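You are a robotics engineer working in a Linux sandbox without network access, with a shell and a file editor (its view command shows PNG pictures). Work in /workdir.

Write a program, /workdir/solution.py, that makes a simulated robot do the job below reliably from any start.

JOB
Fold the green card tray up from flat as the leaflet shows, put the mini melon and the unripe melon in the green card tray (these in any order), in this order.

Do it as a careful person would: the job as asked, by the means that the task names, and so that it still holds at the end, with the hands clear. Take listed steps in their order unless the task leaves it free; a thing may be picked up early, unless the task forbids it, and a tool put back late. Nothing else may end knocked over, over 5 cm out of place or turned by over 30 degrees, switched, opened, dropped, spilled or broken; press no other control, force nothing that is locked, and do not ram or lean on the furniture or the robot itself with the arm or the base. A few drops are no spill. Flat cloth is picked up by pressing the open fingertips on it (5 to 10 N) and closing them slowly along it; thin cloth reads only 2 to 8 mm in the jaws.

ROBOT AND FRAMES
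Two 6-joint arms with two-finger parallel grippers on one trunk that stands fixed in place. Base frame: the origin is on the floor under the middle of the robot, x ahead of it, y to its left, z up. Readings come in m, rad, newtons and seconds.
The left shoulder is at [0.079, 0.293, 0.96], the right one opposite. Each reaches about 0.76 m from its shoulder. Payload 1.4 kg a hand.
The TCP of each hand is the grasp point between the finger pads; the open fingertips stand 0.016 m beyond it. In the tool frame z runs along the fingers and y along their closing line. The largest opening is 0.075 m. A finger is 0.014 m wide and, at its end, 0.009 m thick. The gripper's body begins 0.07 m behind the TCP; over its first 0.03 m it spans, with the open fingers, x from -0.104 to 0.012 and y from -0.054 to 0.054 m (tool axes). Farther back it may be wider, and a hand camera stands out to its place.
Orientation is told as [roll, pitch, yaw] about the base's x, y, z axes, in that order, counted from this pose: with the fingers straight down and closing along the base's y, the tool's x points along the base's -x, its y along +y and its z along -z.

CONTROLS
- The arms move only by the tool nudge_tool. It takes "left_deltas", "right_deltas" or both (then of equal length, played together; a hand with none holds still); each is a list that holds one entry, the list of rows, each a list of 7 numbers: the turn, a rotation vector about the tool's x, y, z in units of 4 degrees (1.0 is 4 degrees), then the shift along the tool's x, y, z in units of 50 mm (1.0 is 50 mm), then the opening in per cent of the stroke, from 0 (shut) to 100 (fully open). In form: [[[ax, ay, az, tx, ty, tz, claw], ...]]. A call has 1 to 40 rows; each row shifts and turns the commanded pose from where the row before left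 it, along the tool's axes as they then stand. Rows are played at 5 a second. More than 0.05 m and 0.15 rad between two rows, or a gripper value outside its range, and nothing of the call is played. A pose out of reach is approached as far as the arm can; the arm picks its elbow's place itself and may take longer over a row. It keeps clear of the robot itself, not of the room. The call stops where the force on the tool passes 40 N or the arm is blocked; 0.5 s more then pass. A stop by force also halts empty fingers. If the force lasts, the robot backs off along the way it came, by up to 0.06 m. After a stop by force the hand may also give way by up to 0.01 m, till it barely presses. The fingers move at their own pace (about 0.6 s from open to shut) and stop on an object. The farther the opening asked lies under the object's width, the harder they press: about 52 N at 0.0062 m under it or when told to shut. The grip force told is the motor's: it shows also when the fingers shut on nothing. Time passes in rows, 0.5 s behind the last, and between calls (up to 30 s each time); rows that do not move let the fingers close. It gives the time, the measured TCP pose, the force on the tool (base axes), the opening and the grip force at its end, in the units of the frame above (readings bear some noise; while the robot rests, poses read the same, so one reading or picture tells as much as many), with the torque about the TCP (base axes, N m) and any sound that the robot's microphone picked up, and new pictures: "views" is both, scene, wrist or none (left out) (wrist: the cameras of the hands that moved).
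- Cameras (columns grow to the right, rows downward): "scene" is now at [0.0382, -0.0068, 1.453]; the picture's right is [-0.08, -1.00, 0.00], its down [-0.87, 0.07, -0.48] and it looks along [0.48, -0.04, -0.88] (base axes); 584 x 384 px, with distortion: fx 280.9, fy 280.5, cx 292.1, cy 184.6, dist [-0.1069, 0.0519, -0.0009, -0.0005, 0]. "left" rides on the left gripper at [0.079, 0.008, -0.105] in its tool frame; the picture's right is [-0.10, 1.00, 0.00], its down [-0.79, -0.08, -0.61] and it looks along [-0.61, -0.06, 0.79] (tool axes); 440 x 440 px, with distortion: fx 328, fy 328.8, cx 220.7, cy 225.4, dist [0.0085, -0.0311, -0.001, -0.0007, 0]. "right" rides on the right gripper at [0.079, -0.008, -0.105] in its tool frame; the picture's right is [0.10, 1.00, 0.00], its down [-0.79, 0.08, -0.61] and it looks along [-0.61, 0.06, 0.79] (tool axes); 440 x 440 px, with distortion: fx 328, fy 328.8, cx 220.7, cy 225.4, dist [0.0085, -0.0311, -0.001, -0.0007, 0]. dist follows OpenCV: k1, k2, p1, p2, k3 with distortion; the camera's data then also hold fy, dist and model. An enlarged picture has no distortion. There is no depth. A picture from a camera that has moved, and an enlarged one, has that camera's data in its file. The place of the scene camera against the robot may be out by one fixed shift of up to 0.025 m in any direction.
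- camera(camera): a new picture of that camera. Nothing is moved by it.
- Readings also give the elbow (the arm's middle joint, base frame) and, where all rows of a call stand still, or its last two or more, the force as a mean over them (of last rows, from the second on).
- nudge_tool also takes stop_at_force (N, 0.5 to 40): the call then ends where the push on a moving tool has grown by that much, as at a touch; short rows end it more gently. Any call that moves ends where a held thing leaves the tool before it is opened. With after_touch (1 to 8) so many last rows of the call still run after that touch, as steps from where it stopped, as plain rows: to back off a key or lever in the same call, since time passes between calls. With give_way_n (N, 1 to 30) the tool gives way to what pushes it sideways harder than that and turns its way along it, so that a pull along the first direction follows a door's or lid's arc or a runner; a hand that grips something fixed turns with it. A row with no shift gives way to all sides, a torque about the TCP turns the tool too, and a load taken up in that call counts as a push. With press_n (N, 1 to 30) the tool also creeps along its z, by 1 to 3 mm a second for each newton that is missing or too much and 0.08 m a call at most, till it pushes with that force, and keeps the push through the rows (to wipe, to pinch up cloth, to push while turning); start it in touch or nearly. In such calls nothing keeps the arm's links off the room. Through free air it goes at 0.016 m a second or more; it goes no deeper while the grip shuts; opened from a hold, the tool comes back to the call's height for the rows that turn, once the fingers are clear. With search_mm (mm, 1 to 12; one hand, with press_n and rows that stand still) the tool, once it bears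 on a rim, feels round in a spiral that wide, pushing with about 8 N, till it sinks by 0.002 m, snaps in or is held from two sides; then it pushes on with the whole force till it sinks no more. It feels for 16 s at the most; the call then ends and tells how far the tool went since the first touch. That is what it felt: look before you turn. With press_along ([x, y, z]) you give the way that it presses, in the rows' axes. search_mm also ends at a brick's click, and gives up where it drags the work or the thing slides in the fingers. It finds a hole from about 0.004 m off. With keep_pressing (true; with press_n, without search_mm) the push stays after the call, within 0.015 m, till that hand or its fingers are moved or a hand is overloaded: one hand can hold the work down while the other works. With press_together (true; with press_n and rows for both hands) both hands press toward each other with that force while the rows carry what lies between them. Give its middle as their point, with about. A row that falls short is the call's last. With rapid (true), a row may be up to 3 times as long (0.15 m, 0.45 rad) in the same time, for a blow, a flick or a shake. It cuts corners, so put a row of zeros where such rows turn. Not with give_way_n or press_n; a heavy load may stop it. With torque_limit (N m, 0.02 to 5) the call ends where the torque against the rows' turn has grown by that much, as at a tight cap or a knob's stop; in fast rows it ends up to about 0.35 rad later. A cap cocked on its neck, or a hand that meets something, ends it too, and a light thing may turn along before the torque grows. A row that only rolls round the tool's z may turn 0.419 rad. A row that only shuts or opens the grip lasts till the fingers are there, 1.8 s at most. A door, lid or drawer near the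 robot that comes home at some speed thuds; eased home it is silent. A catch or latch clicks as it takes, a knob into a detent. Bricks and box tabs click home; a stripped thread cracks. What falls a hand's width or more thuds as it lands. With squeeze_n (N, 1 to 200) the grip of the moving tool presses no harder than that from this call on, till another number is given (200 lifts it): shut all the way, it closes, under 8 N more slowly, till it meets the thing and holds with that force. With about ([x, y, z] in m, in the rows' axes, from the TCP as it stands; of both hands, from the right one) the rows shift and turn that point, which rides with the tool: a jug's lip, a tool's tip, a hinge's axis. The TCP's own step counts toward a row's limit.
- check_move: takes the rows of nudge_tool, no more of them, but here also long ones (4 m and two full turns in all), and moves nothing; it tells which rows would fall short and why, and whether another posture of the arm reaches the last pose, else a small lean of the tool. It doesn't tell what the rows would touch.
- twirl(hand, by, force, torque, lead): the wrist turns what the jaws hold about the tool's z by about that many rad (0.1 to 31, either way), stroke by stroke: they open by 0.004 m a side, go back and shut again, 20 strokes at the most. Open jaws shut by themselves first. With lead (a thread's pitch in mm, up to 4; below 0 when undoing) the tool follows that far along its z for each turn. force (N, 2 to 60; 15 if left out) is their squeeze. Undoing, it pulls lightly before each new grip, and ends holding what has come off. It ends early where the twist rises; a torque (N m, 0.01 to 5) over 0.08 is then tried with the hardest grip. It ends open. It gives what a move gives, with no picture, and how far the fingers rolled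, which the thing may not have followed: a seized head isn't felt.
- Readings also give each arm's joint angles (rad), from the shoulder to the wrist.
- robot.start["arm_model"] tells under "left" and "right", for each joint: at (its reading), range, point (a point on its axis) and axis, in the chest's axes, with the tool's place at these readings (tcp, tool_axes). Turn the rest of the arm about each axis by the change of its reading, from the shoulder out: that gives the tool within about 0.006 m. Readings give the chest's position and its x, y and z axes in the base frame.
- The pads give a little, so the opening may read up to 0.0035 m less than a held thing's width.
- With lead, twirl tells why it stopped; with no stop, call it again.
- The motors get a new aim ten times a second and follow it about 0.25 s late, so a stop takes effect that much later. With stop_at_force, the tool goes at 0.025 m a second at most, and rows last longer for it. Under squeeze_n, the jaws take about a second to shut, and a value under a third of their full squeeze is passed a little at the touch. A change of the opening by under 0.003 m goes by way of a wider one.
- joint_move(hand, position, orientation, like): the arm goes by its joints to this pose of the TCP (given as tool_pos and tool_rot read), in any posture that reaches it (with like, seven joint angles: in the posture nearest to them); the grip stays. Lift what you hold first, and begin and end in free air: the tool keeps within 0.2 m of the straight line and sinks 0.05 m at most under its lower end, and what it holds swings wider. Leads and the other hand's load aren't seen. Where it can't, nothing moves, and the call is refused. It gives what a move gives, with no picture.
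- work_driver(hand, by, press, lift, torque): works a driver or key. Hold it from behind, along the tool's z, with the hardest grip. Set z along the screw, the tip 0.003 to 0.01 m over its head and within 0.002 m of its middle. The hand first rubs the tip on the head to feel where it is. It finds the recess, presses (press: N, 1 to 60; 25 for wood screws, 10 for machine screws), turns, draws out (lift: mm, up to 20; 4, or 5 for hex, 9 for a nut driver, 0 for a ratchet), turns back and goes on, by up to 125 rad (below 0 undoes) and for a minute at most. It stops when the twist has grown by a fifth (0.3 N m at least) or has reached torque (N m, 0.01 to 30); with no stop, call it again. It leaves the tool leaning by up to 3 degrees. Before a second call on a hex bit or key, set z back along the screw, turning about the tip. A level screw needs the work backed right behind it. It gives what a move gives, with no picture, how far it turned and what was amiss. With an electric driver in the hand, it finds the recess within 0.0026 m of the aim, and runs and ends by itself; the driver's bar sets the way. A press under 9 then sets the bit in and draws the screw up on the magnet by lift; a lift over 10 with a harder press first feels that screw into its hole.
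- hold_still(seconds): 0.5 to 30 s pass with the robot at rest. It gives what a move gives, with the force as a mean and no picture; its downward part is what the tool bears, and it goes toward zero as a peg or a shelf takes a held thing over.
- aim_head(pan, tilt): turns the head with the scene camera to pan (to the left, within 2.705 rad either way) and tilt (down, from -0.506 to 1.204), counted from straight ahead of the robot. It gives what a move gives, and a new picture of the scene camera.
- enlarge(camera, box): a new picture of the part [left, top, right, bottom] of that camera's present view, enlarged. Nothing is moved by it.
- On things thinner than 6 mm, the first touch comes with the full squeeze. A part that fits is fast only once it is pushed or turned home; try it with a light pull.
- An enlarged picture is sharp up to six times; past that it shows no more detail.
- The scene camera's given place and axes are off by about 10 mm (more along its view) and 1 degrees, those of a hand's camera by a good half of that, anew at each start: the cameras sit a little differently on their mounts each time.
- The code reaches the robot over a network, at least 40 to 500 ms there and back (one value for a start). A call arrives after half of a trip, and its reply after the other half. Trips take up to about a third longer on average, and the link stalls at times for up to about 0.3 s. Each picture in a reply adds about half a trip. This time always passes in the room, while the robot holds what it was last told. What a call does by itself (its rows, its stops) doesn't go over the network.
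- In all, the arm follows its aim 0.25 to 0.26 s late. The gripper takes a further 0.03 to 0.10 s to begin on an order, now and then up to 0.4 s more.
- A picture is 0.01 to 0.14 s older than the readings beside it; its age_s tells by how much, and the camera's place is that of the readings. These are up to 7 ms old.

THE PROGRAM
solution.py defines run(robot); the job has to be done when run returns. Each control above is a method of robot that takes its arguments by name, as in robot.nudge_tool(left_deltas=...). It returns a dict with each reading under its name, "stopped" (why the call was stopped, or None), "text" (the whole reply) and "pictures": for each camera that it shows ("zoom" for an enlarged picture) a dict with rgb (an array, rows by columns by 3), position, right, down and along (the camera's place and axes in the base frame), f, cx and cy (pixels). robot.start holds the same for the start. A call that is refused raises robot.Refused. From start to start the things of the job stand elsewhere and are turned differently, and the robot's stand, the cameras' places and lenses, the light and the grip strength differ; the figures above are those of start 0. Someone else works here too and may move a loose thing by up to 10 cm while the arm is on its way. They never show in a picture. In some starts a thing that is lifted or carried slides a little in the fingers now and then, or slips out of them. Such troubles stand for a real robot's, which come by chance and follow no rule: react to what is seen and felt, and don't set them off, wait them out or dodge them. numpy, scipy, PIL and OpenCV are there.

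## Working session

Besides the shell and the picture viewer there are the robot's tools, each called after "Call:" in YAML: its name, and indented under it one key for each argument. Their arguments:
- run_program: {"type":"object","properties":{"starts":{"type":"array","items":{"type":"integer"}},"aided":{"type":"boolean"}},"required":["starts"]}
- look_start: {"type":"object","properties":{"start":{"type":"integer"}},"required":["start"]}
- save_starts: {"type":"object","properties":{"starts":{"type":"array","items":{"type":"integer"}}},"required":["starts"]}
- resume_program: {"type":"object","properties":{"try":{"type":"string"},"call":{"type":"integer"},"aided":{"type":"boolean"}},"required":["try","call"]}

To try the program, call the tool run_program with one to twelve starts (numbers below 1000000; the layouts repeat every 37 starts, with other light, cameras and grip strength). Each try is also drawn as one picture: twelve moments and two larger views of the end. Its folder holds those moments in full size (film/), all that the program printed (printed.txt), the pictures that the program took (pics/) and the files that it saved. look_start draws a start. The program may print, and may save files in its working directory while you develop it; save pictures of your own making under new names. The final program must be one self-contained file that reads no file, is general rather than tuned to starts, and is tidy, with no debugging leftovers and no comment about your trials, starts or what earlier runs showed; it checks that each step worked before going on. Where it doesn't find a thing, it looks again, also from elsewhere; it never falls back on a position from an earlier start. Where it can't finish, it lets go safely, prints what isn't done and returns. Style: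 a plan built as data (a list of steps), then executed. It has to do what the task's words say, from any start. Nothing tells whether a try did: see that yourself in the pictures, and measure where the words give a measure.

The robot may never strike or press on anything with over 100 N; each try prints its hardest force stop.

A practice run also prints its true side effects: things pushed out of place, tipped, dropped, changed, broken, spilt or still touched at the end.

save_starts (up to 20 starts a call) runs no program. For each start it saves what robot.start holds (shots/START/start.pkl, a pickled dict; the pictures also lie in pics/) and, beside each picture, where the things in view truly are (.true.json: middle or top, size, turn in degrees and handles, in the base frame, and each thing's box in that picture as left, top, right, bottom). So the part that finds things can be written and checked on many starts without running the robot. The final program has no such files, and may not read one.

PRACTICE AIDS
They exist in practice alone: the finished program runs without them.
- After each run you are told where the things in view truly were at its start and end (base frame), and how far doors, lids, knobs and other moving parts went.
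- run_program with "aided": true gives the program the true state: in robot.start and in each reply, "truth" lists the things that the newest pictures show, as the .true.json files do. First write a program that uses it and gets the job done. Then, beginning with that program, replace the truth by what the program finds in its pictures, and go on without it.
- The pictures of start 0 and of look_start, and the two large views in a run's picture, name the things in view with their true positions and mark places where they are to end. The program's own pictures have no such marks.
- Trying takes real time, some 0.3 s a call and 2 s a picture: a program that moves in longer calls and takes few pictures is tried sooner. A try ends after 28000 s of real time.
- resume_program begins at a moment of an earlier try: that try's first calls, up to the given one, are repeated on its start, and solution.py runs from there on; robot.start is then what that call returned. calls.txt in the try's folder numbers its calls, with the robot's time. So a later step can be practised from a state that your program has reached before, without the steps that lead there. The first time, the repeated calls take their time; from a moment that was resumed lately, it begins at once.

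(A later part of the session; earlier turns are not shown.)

```bash
cd /workdir && wc -l src/*.py dev.py && cat mk.sh && cat dev.py && cat src/e_see.py
```

```text
   234 src/a_arm.py
   110 src/b_tray.py
   107 src/c_rig.py
   528 src/d_plan.py
   506 src/e_see.py
   645 src/f_steps.py
   141 src/g_run.py
   116 dev.py
  2387 total
#!/bin/bash
cd /workdir; cat src/*.py "$@" > solution.py; python3 -m py_compile solution.py; cat src/*.py dev.py > sol_full.py
import pickle, time
np.set_printoptions(precision=3, suppress=True, linewidth=170)
_print = print
def print(*a):
    if __name__ == 'mock': return _print(*a)
    with open('trace.txt', 'a') as f: _print(*a, file=f)
def truth_of(reply): return {t['name'].replace('green card tray ', ''): t for t in reply.get('truth', [])}
def tray_from_truth(T, old=None):
    if 'green card tray' in T:
        t = T['green card tray']; y = np.radians(t['yaw'])
        if old is not None: y = old.yaw + (y - old.yaw + np.pi/2) % np.pi - np.pi/2
        else: y = y if np.sin(y) < 0 else y - np.pi
        tray = Tray(t['centre'][0], t['centre'][1], y)
    else: tray = Tray(old.x, old.y, old.yaw)
    if old is not None: tray.angles = dict(old.angles)
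    tops = {}
    for n, t in T.items():
        if 'pivot' not in t: continue
        u, v, _ = tray.local(np.array(t['pivot'])); e, s, a = int(np.sign(u)), int(np.sign(v)), np.radians(t['now'])
        if 'ear' in n: tray.angles['ear', e, s] = a
        elif 'outer' in n: tray.angles['outer', e] = a
        elif 'top' in n or 'inner' in n: tops.setdefault(e, []).append(a)
        else: tray.angles['wall', s] = a
        if 'top' in n: TOPS[e] = f'(t{t["now"]:.0f})'
    for e, a in tops.items(): tray.angles['inner', e] = 2*np.mean(a)
    return tray
def leaflet_from_truth(t):
    y = np.radians(t['yaw']); back = heading(y + np.pi/2); c = np.array([*t['centre'][:2], TABLE])
    if back @ c < 0: back = -back
    return Leaflet(c - back*0.0965, back)
def fmt(tray):
    A = {k: int(round(np.degrees(a))) for k, a in tray.angles.items()}
    return (f"({tray.x:.3f},{tray.y:.3f},{np.degrees(tray.yaw):.0f}) W{A['wall',-1]},{A['wall',1]} " +
            ' '.join(f"[{e:+d} E{A['ear',e,-1]},{A['ear',e,1]} O{A['outer',e]} I{A['inner',e]}{TOPS.get(e,'')}]" for e in SIDES if any(abs(a) > 1 for k, a in A.items() if k[0] != 'wall' and k[1] == e)))
TOPS = {}
CALLS = [0]; PICS = [0]; TRUE = {'tray': None, 'things': {}}; OVERRIDE = False
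def keep(*item):
    if __name__ != 'mock':
        with open(f'log{CALLS[0]//250:02}.pkl', 'ab') as f: pickle.dump(item, f)
_call = Rig.call
def call(self, control, **k):
    CALLS[0] += 1
    t0 = self.reply['clock']; r = _call(self, control, **k)
    rows = max([len(v[0]) for n, v in k.items() if n.endswith('_deltas')], default=0)
    if rows and not r['stopped'] and r['clock'] - t0 < rows*.2 + .45: print(f"   SHORT call {CALLS[0]} {r['clock']-t0:.1f}s for {rows} rows")
    picture = None
    if control in ('camera', 'enlarge'):
        PICS[0] += 1; picture = dict(next(iter(r['pictures'].values())) if control == 'x' else r['pictures']['zoom' if control == 'enlarge' else k['camera']])
        picture['rgb'] = cv2.imencode('.png', picture['rgb'])[1].tobytes()
        if T := truth_of(r):
            TRUE['things'].update(T)
            if TRUE['tray'] or 'green card tray' in T: TRUE['tray'] = tray_from_truth(T, TRUE['tray'])
    keep('call', CALLS[0], control, k, {n: v for n, v in r.items() if n not in ('pictures', 'arm_model', 'text') and (picture or n != 'truth')}, picture)
    if r['heard']: print('   HEARD', r['heard'])
    if r['stopped']: print(f'   STOP #{CALLS[0]}', r['stopped'][:90])
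    return r
Rig.call = call
def off(a, b):
    d = np.degrees(a.numbers() - b.numbers()); names = ['W-', 'W+', 'E--', 'E-+', 'E+-', 'E++', 'O-', 'O+', 'I-', 'I+']
    return f"{a.distance_to(b)*1e3:.0f}mm " + ' '.join(f'{n}{x:+.0f}' for n, x in zip(names, d[3:]) if abs(x) > (8 if n[0] == 'I' else 3.5))
class DevEyes(Eyes):
    def scene(self, around=None):
        self.taken.append(Eyes.scene(self, around)); return self.taken[-1]
    def hand(self, arm):
        self.taken.append(Eyes.hand(self, arm)); return self.taken[-1]
    def calibrate(self, arms, hands):
        seen = Eyes.calibrate(self, arms, hands); true = TRUE['tray']
        if seen: print('survey', fmt(seen.tray), f'share {seen.share:.2f}', true and off(seen.tray, true), 'scene', (seen.views[0].error*1e3).round(), 'mounts', {a[0]: (m*1e3).round().tolist() for a, m in self.mounts.items()})
        keep('calibrate', CALLS[0], self.scene_error)
        return seen
    def sight(self, tray, arms, creases, search, twice):
        self.taken = []; first = CALLS[0] + 1; before = [self.hand_error(a) for a in arms]
        seen = Eyes.sight(self, tray, arms, creases, search, twice); true = TRUE['tray']
        keep('sight', first, CALLS[0], tray.numbers(), arms, creases, search, self.scene_error, self.mounts, seen.tray.numbers(), [v.error for v in seen.views], seen.share, true and true.numbers())
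        self.remark = f"s{seen.share:.2f}{'W' * (len(self.taken) > len(arms) + 1)} d{((seen.views[1].error[:3] - before[0])*1e3).round()}"
        if true: self.remark += ' off ' + off(seen.tray, true)
        return seen
class DevJob(Job):
    def __init__(self, robot):
        Job.__init__(self, robot); self.eyes = DevEyes(self.rig); self.eyes.taken = []
        keep('start', {**{k: v for k, v in robot.start.items() if k != 'pictures'}}, self.eyes.casts)
        if T := truth_of(robot.start): TRUE['things'].update(T); TRUE['tray'] = tray_from_truth(T) if 'green card tray' in T else None
    def survey(self):
        Job.survey(self); T = TRUE['things']
        print('leaflet', self.leaflet.foot[:2], round(np.degrees(np.arctan2(*self.leaflet.back[1::-1]))), 'leaflet' in T and (leaflet_from_truth(T['leaflet']).foot - self.leaflet.foot)[:2])
    def note_melons(self, views):
        seen = Job.note_melons(self, views); T = TRUE['things']; keep('melons', CALLS[0], len(views), {n: (self.melons[n].centre, self.melons[n].yaw) for n in seen})
        print('   melons', *(f"{n[0]} {self.melons[n].centre}" + (f" off {((self.melons[n].centre - T[n]['centre'])*1e3).round()} {(np.degrees(self.melons[n].yaw) - T[n]['yaw'] + 90) % 180 - 90:.0f}" if n in T else '') for n in sorted(seen)))
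        return seen
    def begin(self, step): print(f"== #{CALLS[0]} {self.rig.reply['clock']:.0f}s {step.name}")
    def look(self, arms, creases=(), search=False, twice=False):
        try: return Job.look(self, arms, creases, search, twice)
        finally: print(f"   {'SEE' if creases or search else 'aim'} {arms[0][0]}", fmt(self.tray) if creases or search else '', getattr(self.eyes, 'remark', ''))
    def drag(self, goal):
        print(f'== #{CALLS[0]} drag to', fmt(goal)[:19]); Job.drag(self, goal)
    def look_closely(self, name, *a):
        d = Job.look_closely(self, name, *a); T = TRUE['things']; m = self.melons[name]
        print('   close', (d*1e3).round(), name in T and f"off {((m.centre - T[name]['centre'])*1e3).round()} {(np.degrees(m.yaw) - T[name]['yaw'] + 90) % 180 - 90:.0f}")
        return d
    def note(self, tag, arm):
        rig, tray = self.rig, self.tray
        f = np.array(rig.reply[arm + '_wrist_force']); p = rig.pose(arm)
        s = f"   {tag} {arm[0]} {(tray.local(p.tip)*1e3).round()} F{np.array([f@tray.way(1,0), f@tray.way(0,1), f[2]]).round()} w{p.opening*1e3:.1f}"
        if TRUE['tray'] and __name__ != 'mock' and tag.split()[0] in ('pushed', 'pinched', 'lifted', 'pressed'): rig.call('camera', camera=arm); s += ' ' + (fmt(TRUE['tray']) if tag[:3] not in ('pin', 'pre') else ' '.join(f"O{TRUE['tray'].degrees('outer', e):.1f} I{TRUE['tray'].degrees('inner', e):.1f}{TOPS.get(e)}" for e in [int(np.sign(tray.local(p.tip)[0]))]))
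        print(s)
    def get_set(self, step):
        p = Job.get_set(self, step); T = self.tray; R = p.R
        print(f"   hold {(T.local(self.rig.pose(self.holder).tip)[:2]*1e3).round()} posture {p.arm[0]} at {(T.local(p.path[0].point + p.shift)*1e3).round()} z({R[:,2]@T.way(1,0):.2f},{R[:,2]@T.way(0,1):.2f}) x{np.degrees(np.arctan2(R[:,0]@T.way(0,1),R[:,0]@T.way(1,0))):.0f}")
        return p
    def plan_at(self, name, makers, arms, like=None):
        p = Job.plan_at(self, name, makers, arms, like); m = self.melons[name]
        if p:
            d = (m.centre - self.eyes.hand_error(p.arm) - p.path[0].point)[:2]
            print(f"   {makers[0].func.__name__[6:]} {p.arm[0]} {getattr(p.path[-1], 'offset', [0]*3)[2]*1e3:.0f}/{length(d)*1e3:.0f} tilt {np.degrees(np.arccos(-p.R[2,2])):.0f} slope {np.degrees(np.arcsin(abs(p.R[2,1]))):.0f} cam {p.R[2,0]:.1f} skew {np.degrees(np.arcsin(abs(p.R[:,1]@heading(m.yaw)))):.0f}")
        return p
JOB = DevJob
# ------------------------------------------------------------------ seeing

GREEN, WARM = 0.11, 0.2  # log colour ratios, against grey, from which a pixel is card or else table and cut edge
AREA_OF_A_POINT = 8e-5  # so much green area counts like one point of border
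MELONS = ("mini melon", "unripe melon")
MELON_HEIGHT = TABLE + 0.031
CUT_EDGES = {"wall": (1,), "ear": (0, 1, 2, 3), "outer": (0, 2), "strip": (0, 2), "inner": (0, 1, 2)}
CREASE_RANGES = {"wall": (0, 97, 4), "ear": (-44, 105, 4), "outer": (0, 71, 5), "inner": (-5, 126, 5)}  # at rest, but for a closed end
PENNED_EAR = (84, 105, 4)  # behind a raised outer wall


def colour_ratios(rgb):
    """Per pixel, in logarithms: green over red, red over blue, and brightness."""
    red, green, blue = np.moveaxis(np.log(cv2.GaussianBlur(rgb.astype(np.float32), (0, 0), 0.8) + 6), -1, 0)
    return np.dstack([green - red, red - blue, green])


def colour_cast(picture):
    """The ratios of grey in a camera: the robot, which is in every picture, is the least warm of what is not green."""
    ratios = colour_ratios(picture["rgb"]).reshape(-1, 3)
    ratios = ratios[ratios[:, 0] < 0]
    return np.median(ratios[ratios[:, 1] < np.percentile(ratios[:, 1], 25)], 0) * np.float32([1, 1, 0])


def sample(image, pixels):
    """Values at a table of pixels; zero, which is grey, outside the picture."""
    return cv2.remap(image, np.clip(pixels, -9, 9999).astype(np.float32), None, cv2.INTER_LINEAR)


@dataclass
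class View:
    """A picture without distortion and its camera, which may be off, by as much as the doubt, in a shift and a turn about the pivot.

    The error is what has been put right so far. The tints are greenness and warmth, with pale floor and paper counted as table.
    """
    ratios: np.ndarray
    f: float
    centre: np.ndarray
    position: np.ndarray
    R: np.ndarray
    pivot: np.ndarray
    doubt: np.ndarray
    error: np.ndarray = field(default_factory=lambda: np.zeros(6))
    joints: np.ndarray = None
    tints: np.ndarray = None
    robot: np.ndarray = None

    @classmethod
    def of(cls, picture, cast, doubt):
        rgb, f, centre = picture["rgb"], picture["f"], np.array([picture["cx"], picture["cy"]])
        lens = np.array([[f, 0, centre[0]], [0, picture.get("fy", f), centre[1]], [0, 0, 1]])
        plain = np.array([[f, 0, centre[0]], [0, f, centre[1]], [0, 0, 1]])
        ratios = cv2.undistort(colour_ratios(rgb) - cast, lens, np.array(picture.get("dist", np.zeros(5)), float), None, plain)
        position, R = np.array(picture["position"]), np.column_stack([picture[way] for way in ("right", "down", "along")])
        return cls(ratios, f, centre, position, Rotation.from_matrix(R).as_matrix(), position, doubt)

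    def moved(self, error):
        spin, pivot = turn(error[3:]), self.pivot + error[:3]
        return replace(self, position=pivot + spin @ (self.position - self.pivot), R=spin @ self.R, pivot=pivot, error=self.error + error)

    def with_robot(self, balls):
        """The view with the mask of the robot, which these balls fill, and its tints."""
        mask, ahead = np.zeros(self.ratios.shape[:2], np.uint8), (balls[:, :3] - self.position) @ self.R[:, 2] > balls[:, 3] + 0.02
        for pixel, scale, radius in zip(*self.project(balls[ahead, :3]), balls[ahead, 3]):
            cv2.circle(mask, pixel.astype(int).tolist(), int(radius * scale) + 2, 1, -1)
        greenness, warmth, brightness = np.moveaxis(self.ratios, -1, 0)
        card = np.append(brightness[(greenness > 2 * GREEN) & (warmth < WARM)], np.median(brightness))
        pale = (greenness < GREEN) & (brightness > np.percentile(card, 75) + 0.25) & (mask == 0)
        return replace(self, robot=mask > 0, tints=np.dstack([greenness, np.where(pale, np.maximum(warmth, 2 * WARM), warmth)]))

    def project(self, points):
        """Pixels of points, and the pixels that a metre spans there."""
        local = (points - self.position) @ self.R
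        scale = self.f / np.maximum(local[..., 2], 1e-3)
        return self.centre + local[..., :2] * each(scale), scale

    def rays(self, pixels):
        return np.concatenate([(pixels - self.centre) / self.f, np.ones_like(pixels[..., :1])], -1) @ self.R.T

    def outline(self, tray, names):
        """The part of the picture that these panels fill."""
        mask, panels = np.zeros(self.ratios.shape[:2], np.uint8), tray.panels()
        for hinge, rising, along, outline in map(panels.get, names):
            cv2.fillConvexPoly(mask, np.int32(self.project(hinge + outline @ [rising, along])[0].clip(-4000, 4000)), 1)
        return mask

    def card_map(self):
        """1 where the picture shows green card, -1 where it shows what lies behind it, 0 where something hides both."""
        greenness, warmth = np.moveaxis(self.tints, -1, 0)
        return np.float32((greenness > 2 * GREEN) & (warmth < WARM)) - ((greenness < 0) & (warmth > WARM))


class Card:
    """The panels as prisms, each in its own axes, and points along the rims of their faces."""
    names = list(Tray(0, 0, 0).panels())

    def __init__(self):
        planes, cut, rims = [], [], []
        for index, (name, (*_, outline)) in enumerate(Tray(0, 0, 0).panels().items()):
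            sides = list(zip(outline, np.roll(outline, -1, 0)))
            normals = [unit(np.array([b[1] - a[1], a[0] - b[0], 0])) for a, b in sides]
            planes.append([[*n, n[:2] @ a] for n, (a, _) in zip(normals, sides)] + [[0, 0, s, CARD / 2] for s in (1, -1, 1)][:7 - len(sides)])
            cut.append([k in CUT_EDGES.get(name[0], ()) for k in range(7)])
            for (a, b), s in product(sides, SIDES):
                count = int(np.ceil(length(b - a) / 0.006))
                rims += [[index, *a + (b - a) * (k + 0.5) / count, s * CARD / 2, *unit(b - a), 0] for k in range(count)]
        self.planes, self.cut, rims = np.array(planes), np.array(cut), np.array(rims)
        self.panel, self.point, self.tangent = rims[:, 0].astype(int), rims[:, 1:4], rims[:, 4:]

    @staticmethod
    def frames(tray):
        hinge, rising, along = (np.array(column) for column in list(zip(*tray.panels().values()))[:3])
        return hinge, np.stack([rising, along, np.cross(rising, along)], -1)

    def place(self, frames, chosen):
        hinge, R = (values[self.panel[chosen]] for values in frames)
        return hinge + (R @ each(self.point[chosen]))[..., 0], (R @ each(self.tangent[chosen]))[..., 0]
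< truncated lines 246-368 >
...)
        scores = np.array([sum(sample(image, view.project(shifts[:, None] + points @ turn(UP * yaw).T)[0]) @ weights
                               for view, image in maps) for yaw in yaws])
        yaw, shift = np.unravel_index(scores.argmax(), scores.shape)
        best, step = np.array([*shifts[shift, :2], yaws[yaw]]), step / 3
    return best, scores.max()


def locate_tray(tray, views, spread):
    """The tray's rough place, from its green against the table all round it."""
    frames = Card.frames(Tray(0, 0, 0, tray.angles))
    grid = np.array([(u, v, TABLE) for u in np.arange(-0.3, 0.31, 0.02) for v in np.arange(-0.18, 0.19, 0.02)])
    covered = MODEL.cast(frames, UP * 100, grid - UP * 100)[0] >= 0
    far = length(grid[:, None] - grid[covered]).min(1)
    points, weights = grid[far < 0.045] - UP * TABLE, np.where(covered, 1.0, -0.6)[far < 0.045]
    place, _ = best_placing(points, weights, [(view, view.card_map()) for view in views], (tray.x, tray.y, tray.yaw), spread)
    return Tray(*place, tray.angles)


def first_error(tray, view, spread):
    """The level shift and turn of a view's camera that bring the tray roughly to where the picture shows it."""
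    shown = locate_tray(tray, [view], spread)
    spin = UP * (tray.yaw - shown.yaw)
    return np.array([*tray.at(0, 0) + turn(spin) @ (view.pivot - shown.at(0, 0)) - view.pivot, *spin])


def scan_creases(tray, creases, views):
    """The angles of a crease, or of a flap's two, that the views bear out best by borders and by green area;
    where they tell nothing, the angles stay."""
    kind, end = creases[0][:2]
    panels = {"wall": [creases[0], ("ear", -1, end), ("ear", 1, end)], "ear": creases}.get(kind, [("outer", end), ("strip", end), ("inner", end)])
    others, hidden = [name for name in MODEL.names if name not in panels], [("ear", end, side) for side in SIDES if kind == "outer"]
    gains = [view.card_map() * (1 - view.outline(tray, others)) / np.float32(AREA_OF_A_POINT * view.project(tray.at(0, 0, WALL))[1] ** 2) for view in views]
    now = np.array([tray.angles[crease] for crease in creases])

    def merit(angles):
        folded = tray.folded(dict(zip(creases, angles)))
        borne, due = agreement(folded, views, panels + hidden, 0.003)
        area = sum(np.vdot(gain, view.outline(folded, panels)) for gain, view in zip(gains, views))
        return borne - 0.4 * due + area - 3 * np.abs(angles - now).mean()

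    ranges = [PENNED_EAR] if kind == "ear" and tray.degrees("outer", end) > 24 else [CREASE_RANGES[crease[0]] for crease in creases]
    options = np.radians([*product(*(np.arange(*span) for span in ranges)), *[(90, 180)] * (kind == "outer")])
    return tray.folded(dict(zip(creases, max([now, *options], key=merit))))


@dataclass
class Sighting:
    """The tray, the views as they were fitted to it, and for each the length of border that it bears out and that it should."""
    tray: Tray
    views: list
    borne: np.ndarray
    due: np.ndarray

    @property
    def share(self):
        return self.borne.sum() / max(self.due.sum(), 40)

    @property
    def merit(self):
        return (self.borne - 0.4 * self.due).sum()

    @property
    def sure(self):
        return self.share > 0.7 and (self.borne > 0.55 * self.due - 8).all()


def fit_tray(tray, creases, views, errors):
    """Fits the tray to the views, beginning with these errors of theirs; the creases named may be anywhere in their range."""
    def doubt(free):
        return np.array([0.015, 0.015, 0.08] + [0.2 if crease in free else 0.03 for crease in CREASES])

    def moved(errors):
        return [view.moved(error) for view, error in zip(views, errors)]

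    groups = [[crease, ("inner", crease[1])] if crease[0] == "outer" else [crease] for crease in creases if crease[0] != "inner"]
    reaches = (0.018, 0.014, 0.01, 0.007, 0.005)
    fitted, found = refine(tray, doubt(()), views, errors, reaches)
    for _ in range(3):
        before = fitted.numbers()
        for group in groups:
            fitted = scan_creases(fitted, group, moved(found))
        if np.abs(fitted.numbers() - before).max() < 0.1:
            break
        fitted, found = refine(replace(tray, angles=fitted.angles), doubt(creases), views, errors, reaches)
    fitted, found = refine(fitted, doubt(creases), views, found, (0.006, 0.004, 0.003))
    return Sighting(fitted, moved(found), *np.transpose([agreement(fitted, [view]) for view in moved(found)]))


def find_leaflet(views):
    """The leaflet: paper and green drawings, with neither just beside or below them."""
    grid = np.array(list(product(np.arange(-0.255, 0.26, 0.03), np.arange(-0.045, 0.33, 0.03))))
    inside = (np.abs(grid[:, 0]) < 0.21) & (grid[:, 1] > 0)
    points = np.column_stack([np.where(grid[:, 1] > 0, 0.588, 1) * grid[:, 1], grid[:, 0], 0.809 * np.maximum(grid[:, 1], 0)])
    maps = []
    for view in views:
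        greenness, warmth, brightness = np.moveaxis(view.ratios, -1, 0)
        table = (greenness < 0) & (warmth > 1.5 * WARM)
        paper = (warmth < WARM / 2) & (brightness > np.median(brightness[table]) - 0.1)
        drawn = cv2.dilate(np.uint8((greenness > GREEN) & (cv2.blur(np.float32(paper), (31, 31)) > 0.15)), np.ones((5, 5))) > 0
        maps.append((view, np.float32(np.where(drawn, 1.5, 0.5 * paper * ~view.robot - table))))
    (x, y, yaw), _ = best_placing(points, np.where(inside, 1.0, -1.0), maps, (0.55, 0.1, 0), (0.35, 0.55, 1.6))
    return Leaflet(np.array([x, y, TABLE]), heading(yaw))


def find_table(views, tray):
    """The outline of the table top as far as it is known: all between the patches that most views show in its warm colour,
    and what lies under the flat tray behind the straight front edge."""
    grid, votes = np.stack(np.meshgrid(np.arange(0.05, 0.9, 0.005), np.arange(-0.5, 0.6, 0.005), [TABLE]), -1)[:, :, 0], 0
    for view in views:
        pixels = view.project(grid)[0]
        warmth, shown = sample(view.ratios[..., 1], pixels), sample(np.float32(~view.robot), pixels) > 0.99
        usual = np.median(np.append(warmth[shown & (warmth > 1.5 * WARM)], 2 * WARM))
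        votes = votes + shown * np.sign(0.3 * usual - np.abs(warmth - usual))
    seen = np.vstack([grid[cv2.morphologyEx(np.uint8(votes > 1), cv2.MORPH_OPEN, np.ones((5, 5))) > 0], tray.at(0, 0)])
    inward = max(heading(np.radians(np.arange(-60, 61, 2))), key=lambda way: ((seen @ way < (seen @ way).min() + 0.012) & (seen[:, 0] > 0.27)).sum())
    card = MODEL.place(MODEL.frames(tray), slice(None))[0]
    return cv2.convexHull(np.float32([*seen, *card[card @ inward > (seen @ inward).min()]])[:, :2].copy())


def fruit_map(view):
    greenness, warmth, _ = np.moveaxis(view.ratios, -1, 0)
    return cv2.morphologyEx(np.float32(greenness + warmth > 0.75), cv2.MORPH_OPEN, np.ones((3, 3)))


def unripe_map(view, fruit):
    """The part of the fruit that is the unripe melon: all that its green patches span, for its stripes and ends are yellow."""
    size = 2 * int(0.15 * np.sqrt(fruit.sum())) + 1
    green = (cv2.blur((view.ratios[..., 0] + 0.08) * fruit, (size, size)) > 0) & (fruit > 0)
    count, blobs = cv2.connectedComponents(np.uint8(fruit))
    spanned = np.zeros(fruit.shape, np.uint8)
    for blob in (blobs == label for label in range(1, count)):
        if green[blob].mean() > 0.08:
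            hull = cv2.fillConvexPoly(np.zeros_like(spanned), cv2.convexHull(cv2.findNonZero(np.uint8(green & blob))), 1)
            spanned |= blob if hull[blob].mean() > 0.8 else hull
    return spanned > 0


def find_melons(view):
    """The melons that a view shows, by name, each with the share of its outline that is seen."""
    fruit = fruit_map(view)
    green = unripe_map(view, fruit)
    blind = np.pad(view.robot[6:-6, 6:-6], 6, constant_values=True)
    found = {}
    for name, kind, glow in zip(MELONS, (~green, green), (0.0, -1.2)):
        outlines, _ = cv2.findContours(np.uint8(kind & (fruit > 0)), cv2.RETR_EXTERNAL, cv2.CHAIN_APPROX_NONE)
        hidden = blind | (cv2.dilate(fruit * ~kind, np.ones((5, 5))) > 0)
        rims = [outline[~hidden[outline[:, 0, 1], outline[:, 0, 0]], 0] for outline in sorted(outlines, key=cv2.contourArea)[-3:]]
        sights = [fit_melon(view, rim, glow) for rim in rims if len(rim) > 16]
        if sights := [(melon, share) for melon, share in sights if share > 0.45 and (np.abs(melon.centre - [0.55, 0, MELON_HEIGHT]) < [0.5, 0.7, 0.045]).all()]:
            found[name] = max(sights, key=lambda sight: sight[1] * view.project(sight[0].centre)[1])
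    return found


def fit_melon(view, rim, glow):
    """The lying melon whose outline runs through the rim's pixels; by its colour it looks about glow pixels larger than it is."""
    middle, radius = cv2.minEnclosingCircle(np.float32(rim))
    distance = 0.034 * view.f / radius
    rays = unit(view.rays(rim[::len(rim) // 100 + 1].astype(float)))
    height_doubt = 0.002 + np.hypot(view.doubt[2], view.doubt[3] * distance)

    def misfits(x):
        balls = Melon(x[:3], x[3]).balls(9)
        return (length(np.cross(balls[:, :3] - view.position, rays[:, None])) - balls[:, 3]).min(1) * view.f / distance - x[4]

    def costs(x):
        noise = 0.5 + 0.001 * view.f / distance
        robust = np.arctan(misfits(x) / noise) * np.sqrt(40 / len(rays))
        return [*robust, (x[2] - MELON_HEIGHT) / height_doubt, (x[4] - glow) / np.hypot(0.6, 0.025 * radius)]

    centre = view.position + unit(view.rays(np.array(middle))) * distance
    best = min((least_squares(costs, [*centre, yaw, glow], x_scale=[0.01, 0.01, 0.01, 0.5, 1], max_nfev=30) for yaw in (0, 1, 2)),
               key=lambda fit: fit.cost)
    scale = view.project(best.x[:3])[1]
    return Melon(best.x[:3], best.x[3]), (np.abs(misfits(best.x)) < 1 + 0.002 * scale).mean() * min(len(rim) / (6 * MELON_WIDE * scale), 1)


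class Play:
    """How far a hand truly is from its readings (shift and turn), learnt as if its joints and its base were each a little off."""
    scatter = np.repeat([0.003, 0.014], 3)

    def __init__(self, arm):
        self.arm, self.knowledge, self.evidence = arm, np.diag(np.repeat([0.01, 0.04, 0.007], 3) ** -2.0), np.zeros(9)

    def slopes(self, q):
        pose, points, directions = chain(self.arm, q)
        return np.hstack([np.hstack([np.cross(directions, pose.p - points), directions]).T, np.eye(6, 3)])

    def error(self, q):
        return self.slopes(q) @ np.linalg.solve(self.knowledge, self.evidence)

    def doubt(self, q):
        return np.hypot(self.scatter, np.sqrt(np.diag(self.slopes(q) @ np.linalg.solve(self.knowledge, self.slopes(q).T))))

    def learn(self, q, error):
        weighted = self.slopes(q).T / self.scatter ** 2
        self.knowledge, self.evidence = self.knowledge + weighted @ self.slopes(q), self.evidence + weighted @ error


class Eyes:
    """The cameras, and what has been learnt of their errors."""

    def __init__(self, rig):
        self.rig, pictures = rig, rig.robot.start["pictures"]
        self.casts = {camera: colour_cast(picture) for camera, picture in pictures.items()}
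        self.mounts, self.plays = dict.fromkeys(ARMS, np.zeros(3)), {arm: Play(arm) for arm in ARMS}
        self.scene_error, self.scene_doubt = np.zeros(6), np.full(6, 0.02)
        self.whole_scene = View.of(pictures["scene"], self.casts["scene"], self.scene_doubt)

    def scene(self, around=None):
        """The scene camera's view, enlarged round some points if they are given."""
        if around is None:
            picture = self.rig.call("camera", camera="scene")["pictures"]["scene"]
        else:
            pixels, scale = self.whole_scene.moved(self.scene_error).project(around)
            margin, size = 0.04 * scale.max(), np.array(self.whole_scene.ratios.shape[1::-1])
            box = [*np.clip(pixels.min(0) - margin, 0, size - 60), *np.clip(pixels.max(0) + margin, 60, size)]
            picture = self.rig.call("enlarge", camera="scene", box=[int(side) for side in box])["pictures"]["zoom"]
        return View.of(picture, self.casts["scene"], self.scene_doubt).moved(self.scene_error).with_robot(self.rig.all_balls())

    def hand(self, arm):
        """A hand's view, whose errors count about the TCP."""
        picture, play = self.rig.call("camera", camera=arm)["pictures"][arm], self.plays[arm]
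        pose, q = self.rig.pose(arm), self.rig.joints(arm)
        view = View.of(picture, self.casts[arm], play.doubt(q))
        view = replace(view, position=view.position + pose.R @ self.mounts[arm], pivot=pose.p, joints=q)
        return view.with_robot(self.rig.all_balls()).moved(play.error(q))

    def hand_error(self, arm):
        """How far a hand truly is from where it reads."""
        return self.plays[arm].error(self.rig.joints(arm))[:3]

    def learn_mount(self, arm, views, poses):
        """Learns how a hand's camera sits from its first views, taken with open jaws at these poses; gives them, set right."""
        self.mounts[arm] = mount_error(views, poses[-1])
        return [replace(view, position=view.position + pose.R @ self.mounts[arm]) for view, pose in zip(views, poses)]

    def learn_play(self, arms, seen):
        for arm, view, borne, due in zip(arms, seen.views[1:], seen.borne[1:], seen.due[1:]):
            if borne > 0.75 * max(due, 70):
                self.plays[arm].learn(view.joints, view.error)

    def calibrate(self, arms, hands):
        """Finds the flat tray, if it can, and learns from these hands' views of it how far the scene camera is off."""
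        tray = locate_tray(PLACE_FOR_ENDS, [self.scene(), *hands], (0.3, 0.4, np.pi / 2))
        views = [self.scene(tray.corners()), *hands]
        seen = fit_tray(tray, (), views, [first_error(tray, view, (0.06, 0.06, 0.12)) for view in views])
        if seen.share < 0.5:
            return None
        self.scene_error, self.scene_doubt = seen.views[0].error, np.repeat([0.001, 0.002], 3)
        self.learn_play(arms, seen)
        return seen

    def sight(self, tray, arms, creases, search, twice):
        """Looks at the tray with the scene camera and these hands; if it isn't there, or if told so, all round that place.
        A second look doubts every crease that may have changed."""
        hands, sightings = [self.hand(arm) for arm in arms], []
        for wide in (search, True):
            guess = locate_tray(tray, [self.scene(), *hands], (0.14, 0.14, 0.7)) if wide else tray
            errors = [first_error(guess, view, (0.02, 0.02, 0.1)) if sightings else np.zeros(6) for view in hands]
            doubted = list(dict.fromkeys([*creases, *(tray.loose_creases() if sightings else ())]))
            sightings.append(fit_tray(guess, doubted, [self.scene(guess.corners()), *hands], [np.zeros(6), *errors]))
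            if sightings[-1].sure and not twice:
                break
        seen = max(sightings, key=lambda seen: seen.merit)
        self.learn_play(arms, seen)
        return seen
```

```bash
cd /workdir && sed -n 122,255p src/e_see.py; cat t17.py; cat t34.py
```

```text
        normals = self.planes[..., :3] @ np.swapaxes(R, 1, 2)
        slope = (rays @ normals.reshape(-1, 3).T).reshape(len(rays), -1, 7) + 1e-12
        reach = (self.planes[..., 3] + dot(normals, (hinge - origin)[:, None])) / slope
        entering = np.where(slope < 0, reach, 0)
        enter, leave = entering.max(-1), np.where(slope > 0, reach, np.inf).min(-1)
        first, ray = np.where(enter < leave, enter, np.inf).argmin(1), np.arange(len(rays))
        met = (enter < leave)[ray, first]
        return np.where(met, first, -1), met & ~self.cut[first, entering[ray, first].argmax(-1)]

    def borders(self, tray, view, panels=None):
        """The rim points at which the view should show green give way to table or cut edge: (index, pixel, normal, scale)."""
        frames = self.frames(tray)
        chosen = np.flatnonzero(np.isin(self.panel, [self.names.index(name) for name in panels or self.names]))
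        points, tangents = self.place(frames, chosen)
        pixels, scale = view.project(points)
        along = view.project(points + tangents * 0.001)[0] - pixels
        normals = unit(along[:, ::-1] * [1, -1] + 1e-9)
        shown = (pixels > 3).all(1) & (pixels < np.array(view.ratios.shape[1::-1]) - 3).all(1) & (length(along) > 0.0003 * scale)
        chosen, pixels, normals, scale = (values[shown] for values in (chosen, pixels, normals, scale))
        if not len(chosen):
            return chosen, pixels, normals, scale
        probe, own = normals * each(np.maximum(0.0014 * scale, 2.0)), self.panel[chosen]
        (behind, green_behind), (ahead, green_ahead) = (self.cast(frames, view.position, view.rays(pixels + s * probe)) for s in SIDES)
        facing = dot(frames[1][own, :, 2], view.position - frames[0][own]) * self.point[chosen, 2] > 0
        border = (green_behind != green_ahead) & ((behind == own) | (ahead == own)) & (facing | (np.where(green_behind, behind, ahead) != own))
        return tuple(values[border] for values in (chosen, pixels, normals * each(np.where(green_behind, 1, -1)), scale))


MODEL = Card()


def border_offsets(view, pixels, normals, scale, reach):
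    """How far out from each point the picture's nearest such border lies (else infinite), and whether the spot is hidden."""
    if not len(pixels):
        return np.zeros(0), np.zeros(0, bool)
    count = int(reach * np.median(scale)) + 5
    offsets = np.arange(-count, count + 1)
    greenness, warmth = np.moveaxis(sample(view.tints, pixels[:, None] + each(offsets) * normals[:, None]), -1, 0)
    card, brown = (greenness > 1.5 * GREEN) & (warmth < 1.5 * WARM), (greenness < GREEN) & (warmth > WARM)
    before, after = greenness[:, 3:-4] - GREEN, greenness[:, 4:-3] - GREEN
    found = (before > 0) & (after <= 0) & (card[:, :-7] | card[:, 2:-5]) & (brown[:, 7:] | brown[:, 5:-2])
    where = np.where(found, offsets[3:-4] + before / np.maximum(before - after, 1e-6), np.inf) / each(scale)
    hidden = ~(card | brown)[:, [count - 4, count + 4]].all(1)
    return where[np.arange(len(where)), np.abs(where).argmin(1)], hidden


def agreement(tray, views, panels=None, tolerance=0.002):
    """The length of border, in points, that the views bear out, and that they should."""
    borne, due = 0.0, 0.0
    for view in views:
        offsets, hidden = border_offsets(view, *MODEL.borders(tray, view, panels)[1:], 3 * tolerance)
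        fits = np.exp(-0.5 * (offsets / tolerance) ** 2)
        borne, due = borne + fits.sum(), due + np.maximum(fits, ~hidden).sum()
    return borne, due


def refine(tray, doubt, views, errors, reaches):
    """Fits the tray's place and creases and the cameras' errors to the borders; doubt tells how far each may be off."""
    prior = np.concatenate([tray.numbers(), np.zeros(6 * len(views))])
    doubt = np.concatenate([doubt, *(view.doubt for view in views)])
    x, size = np.concatenate([tray.numbers(), *errors]), len(tray.numbers())

    def state(x):
        return Tray.of(x[:size]), [view.moved(error) for view, error in zip(views, x[size:].reshape(-1, 6))]

    def misfits(x, matches):
        tray, views = state(x)
        frames = MODEL.frames(tray)
        return np.concatenate([dot(view.project(MODEL.place(frames, chosen)[0])[0] - target, normals)
                               for view, (chosen, target, normals) in zip(views, matches)])

    for reach in reaches:
        now, matches = state(x), []
        for view in now[1]:
            chosen, pixels, normals, scale = MODEL.borders(now[0], view)
            offsets, _ = border_offsets(view, pixels, normals, scale, reach)
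            chosen, pixels, normals, scale, offsets = (v[np.isfinite(offsets)] for v in (chosen, pixels, normals, scale, offsets))
            matches.append((chosen, pixels + normals * each(offsets * scale), normals / each(scale)))
        misfit = misfits(x, matches)
        slopes = np.column_stack([(misfits(x + 1e-5 * way, matches) - misfit) / 1e-5 for way in np.eye(len(x))])
        step = np.zeros(len(x))
        for _ in range(4):
            weight = 1 / (1 + ((misfit + slopes @ step) / (reach / 4)) ** 2) ** 2 / max(reach / 2, 0.0015) ** 2
            knowledge = slopes.T @ (slopes * each(weight)) + np.diag(doubt ** -2.0)
            step = np.linalg.solve(knowledge, (prior - x) / doubt ** 2 - slopes.T @ (weight * misfit))
        x = x + step
    return Tray.of(x[:size]), x[size:].reshape(-1, 6)


FINGER_POINT = np.array([0.006, 0.001, 0.015])  # the point of a finger as its camera sees it, from the middle of its pad's plane


def mount_error(views, pose):
    """How far a hand's camera sits from its given place, in tool axes, told by its open fingertips: these are
    dark and grey in all of its views. The pose is that of the last view."""
    greenness, warmth, brightness = np.moveaxis(np.max([view.ratios for view in views], 0), -1, 0)
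    tips = pose.p + np.array([(FINGER_POINT + [0, pose.opening / 2, 0]) * [1, s, 1] for s in SIDES]) @ pose.R.T
    view, seen = views[-1], []
    for column, row in view.project(tips)[0].round().astype(int):
        window = np.s_[row - 70:row + 90, column - 85:column + 85]
        dark = (greenness[window] < 2 * GREEN) & (warmth[window] < 1.5 * WARM) & (brightness[window] < np.percentile(brightness[window][-15:], 14) + 0.5)
        _, labels = cv2.connectedComponents(cv2.morphologyEx(np.uint8(dark), cv2.MORPH_OPEN, np.ones((3, 3))))
        finger = labels == np.bincount(labels[-1], labels[-1] > 0).argmax()
        top = finger.any(1).argmax()
        if not (0 < top < 130 and 7 < finger[top + 12].sum() < 34):
            return np.zeros(3)
        seen.append([column - 85 + np.nonzero(finger[top:top + 3])[1].mean(), row - 70 + top - 0.5])
    rays = unit(view.rays(np.array(seen)))
    across = np.eye(3) - rays[:, :, None] * rays[:, None, :]
    position = np.linalg.solve(across.sum(0), (across @ each(tips)).sum(0))[:, 0]
    return (position - view.position) @ pose.R


def best_placing(points, weights, maps, guess, spread):
    """Where on the table (x, y, yaw) a set of weighted points gathers most from the (view, map) pairs, and how much."""
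    best, step = np.array(guess, float), np.array([0.02, 0.02, 0.12])
    for counts in (np.ceil(spread / step), (3, 3, 3), (3, 3, 3)):
        xs, ys, yaws = (middle + size * np.arange(-count, count + 1) for middle, size, count in zip(best, step, counts))
        shifts = np.array([(x, y, TABLE) for x, y in product(xs, ys)])
        scores = np.array([sum(sample(image, view.project(shifts[:, None] + points @ turn(UP * yaw).T)[0]) @ weights
                               for view, image in maps) for yaw in yaws])
        yaw, shift = np.unravel_index(scores.argmax(), scores.shape)
        best, step = np.array([*shifts[shift, :2], yaws[yaw]]), step / 3
    return best, scores.max()


def locate_tray(tray, views, spread):
    """The tray's rough place, from its green against the table all round it."""
    frames = Card.frames(Tray(0, 0, 0, tray.angles))
    grid = np.array([(u, v, TABLE) for u in np.arange(-0.3, 0.31, 0.02) for v in np.arange(-0.18, 0.19, 0.02)])
    covered = MODEL.cast(frames, UP * 100, grid - UP * 100)[0] >= 0
    far = length(grid[:, None] - grid[covered]).min(1)
    points, weights = grid[far < 0.045] - UP * TABLE, np.where(covered, 1.0, -0.6)[far < 0.045]
    place, _ = best_placing(points, weights, [(view, view.card_map()) for view in views], (tray.x, tray.y, tray.yaw), spread)
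"""replay logged pictures through the real Eyes: t17.py RUN_startN ... ; prints looks that end off the truth"""
import os; os.environ['OMP_NUM_THREADS']=os.environ['OPENBLAS_NUM_THREADS']='1'
from vlib import *
cv2.setNumThreads(1)
class FakeRobot: pass
class FakeRig(Rig):
    def __init__(s,L):
        st=next(it for it in L if it[0]=='start'); s.casts=st[2]; s.calls={it[1]:it for it in L if it[0]=='call'}
        s.robot=FakeRobot(); N=s.N
        s.robot.start=start(N) if os.path.exists(f'/workdir/shots/{N}/start.pkl') else None
        if s.robot.start is None:
            first=lambda c: decode(next(it for it in L if it[0]=='call' and it[2]=='camera' and it[3]['camera']==c)[5])
            s.robot.start={**st[1],'pictures':{c:first(c) for c in('scene','left','right')}}
        s.reply=st[1]; s.span=[]
    def call(s,control,camera,**k):
        want=[n for n in s.span if s.calls[n][2]==control and s.calls[n][3]['camera']==camera] or [n for n in s.span if s.calls[n][3].get('camera')==camera]
        n=want[-1] if control=='enlarge' or camera=='scene' else want[0]
        s.reply={**s.calls[n][4],'pictures':{'zoom' if control=='enlarge' else camera:decode(s.calls[n][5])}}; return s.reply
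def replay(run,each_look=None):
    L=log_of(run); FakeRig.N=int(run.split('start')[1]); rig=FakeRig(L); eyes=Eyes(rig); eyes.casts=rig.casts; out=[]
    last=next(it for it in L if it[0]=='calibrate')[1]; pics=[n for n in range(1,last+1) if rig.calls[n][5]]
    arms=[];hands=[]
    for arm in ARMS:
        V=[];P=[]
        for n in pics:
            if rig.calls[n][3]['camera']==arm: rig.span=[n]; V.append(eyes.hand(arm)); P.append(rig.pose(arm))
        for v in eyes.learn_mount(arm,V[-3:],P[-3:]): arms.append(arm); hands.append(v)
    rig.span=pics; seen=eyes.calibrate(arms,hands)
    out.append(f'{run} survey {fmt(seen.tray)} {seen.share:.2f}'); prev=seen.tray
    looks=[it for it in L if it[0]=='sight']; bad=0; bias=None
    for it in looks:
        _,first,last,guess,arms,creases,search,serr,mounts,got,errs,share,true=it
        rig.span=[n for n in range(first,last+1) if rig.calls[n][5]]
        g=Tray.of(guess); s=eyes.sight(g,arms,creases,search,False)
        if each_look: each_look(it,s)
        T=Tray.of(got if true is None else true); d=np.degrees(s.tray.numbers()-T.numbers())[3:]
        if np.abs(d).max()>6 or s.share<.65: bad+=1; out.append(f"   {first} {creases[:1]} s{s.share:.2f} {off(s.tray,T)} | {fmt(T)[18:]}")
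    out.append(f'   {bad} of {len(looks)}'); return out
if __name__=='__main__':
    from multiprocessing import Pool
    for out in Pool(2).imap(replay,sys.argv[1:]): print('\n'.join(out),flush=True)
"""t34.py RUN call : overlays of estimate and truth for the look that contains the call"""
exec(open('t17.py').read().split("if __name__")[0])
run,n=sys.argv[1],int(sys.argv[2])
def f(it,s):
    if it[1]<=n<=it[2]:
        T=Tray.of(it[-1]); print(fmt(s.tray),'|',fmt(T),s.share); T2=replace(s.tray,angles=T.angles)
        montage([overlay(v,t,500/max(v.ratios.shape[:2])) if 0 else cv2.resize(overlay(v,t),None,fx=560/max(v.ratios.shape[:2]),fy=560/max(v.ratios.shape[:2])) for t in (s.tray,T2) for v in s.views],len(s.views)); os._exit(0)
import builtins,functools; print=functools.partial(builtins.print,flush=True)
replay(run,f)
```

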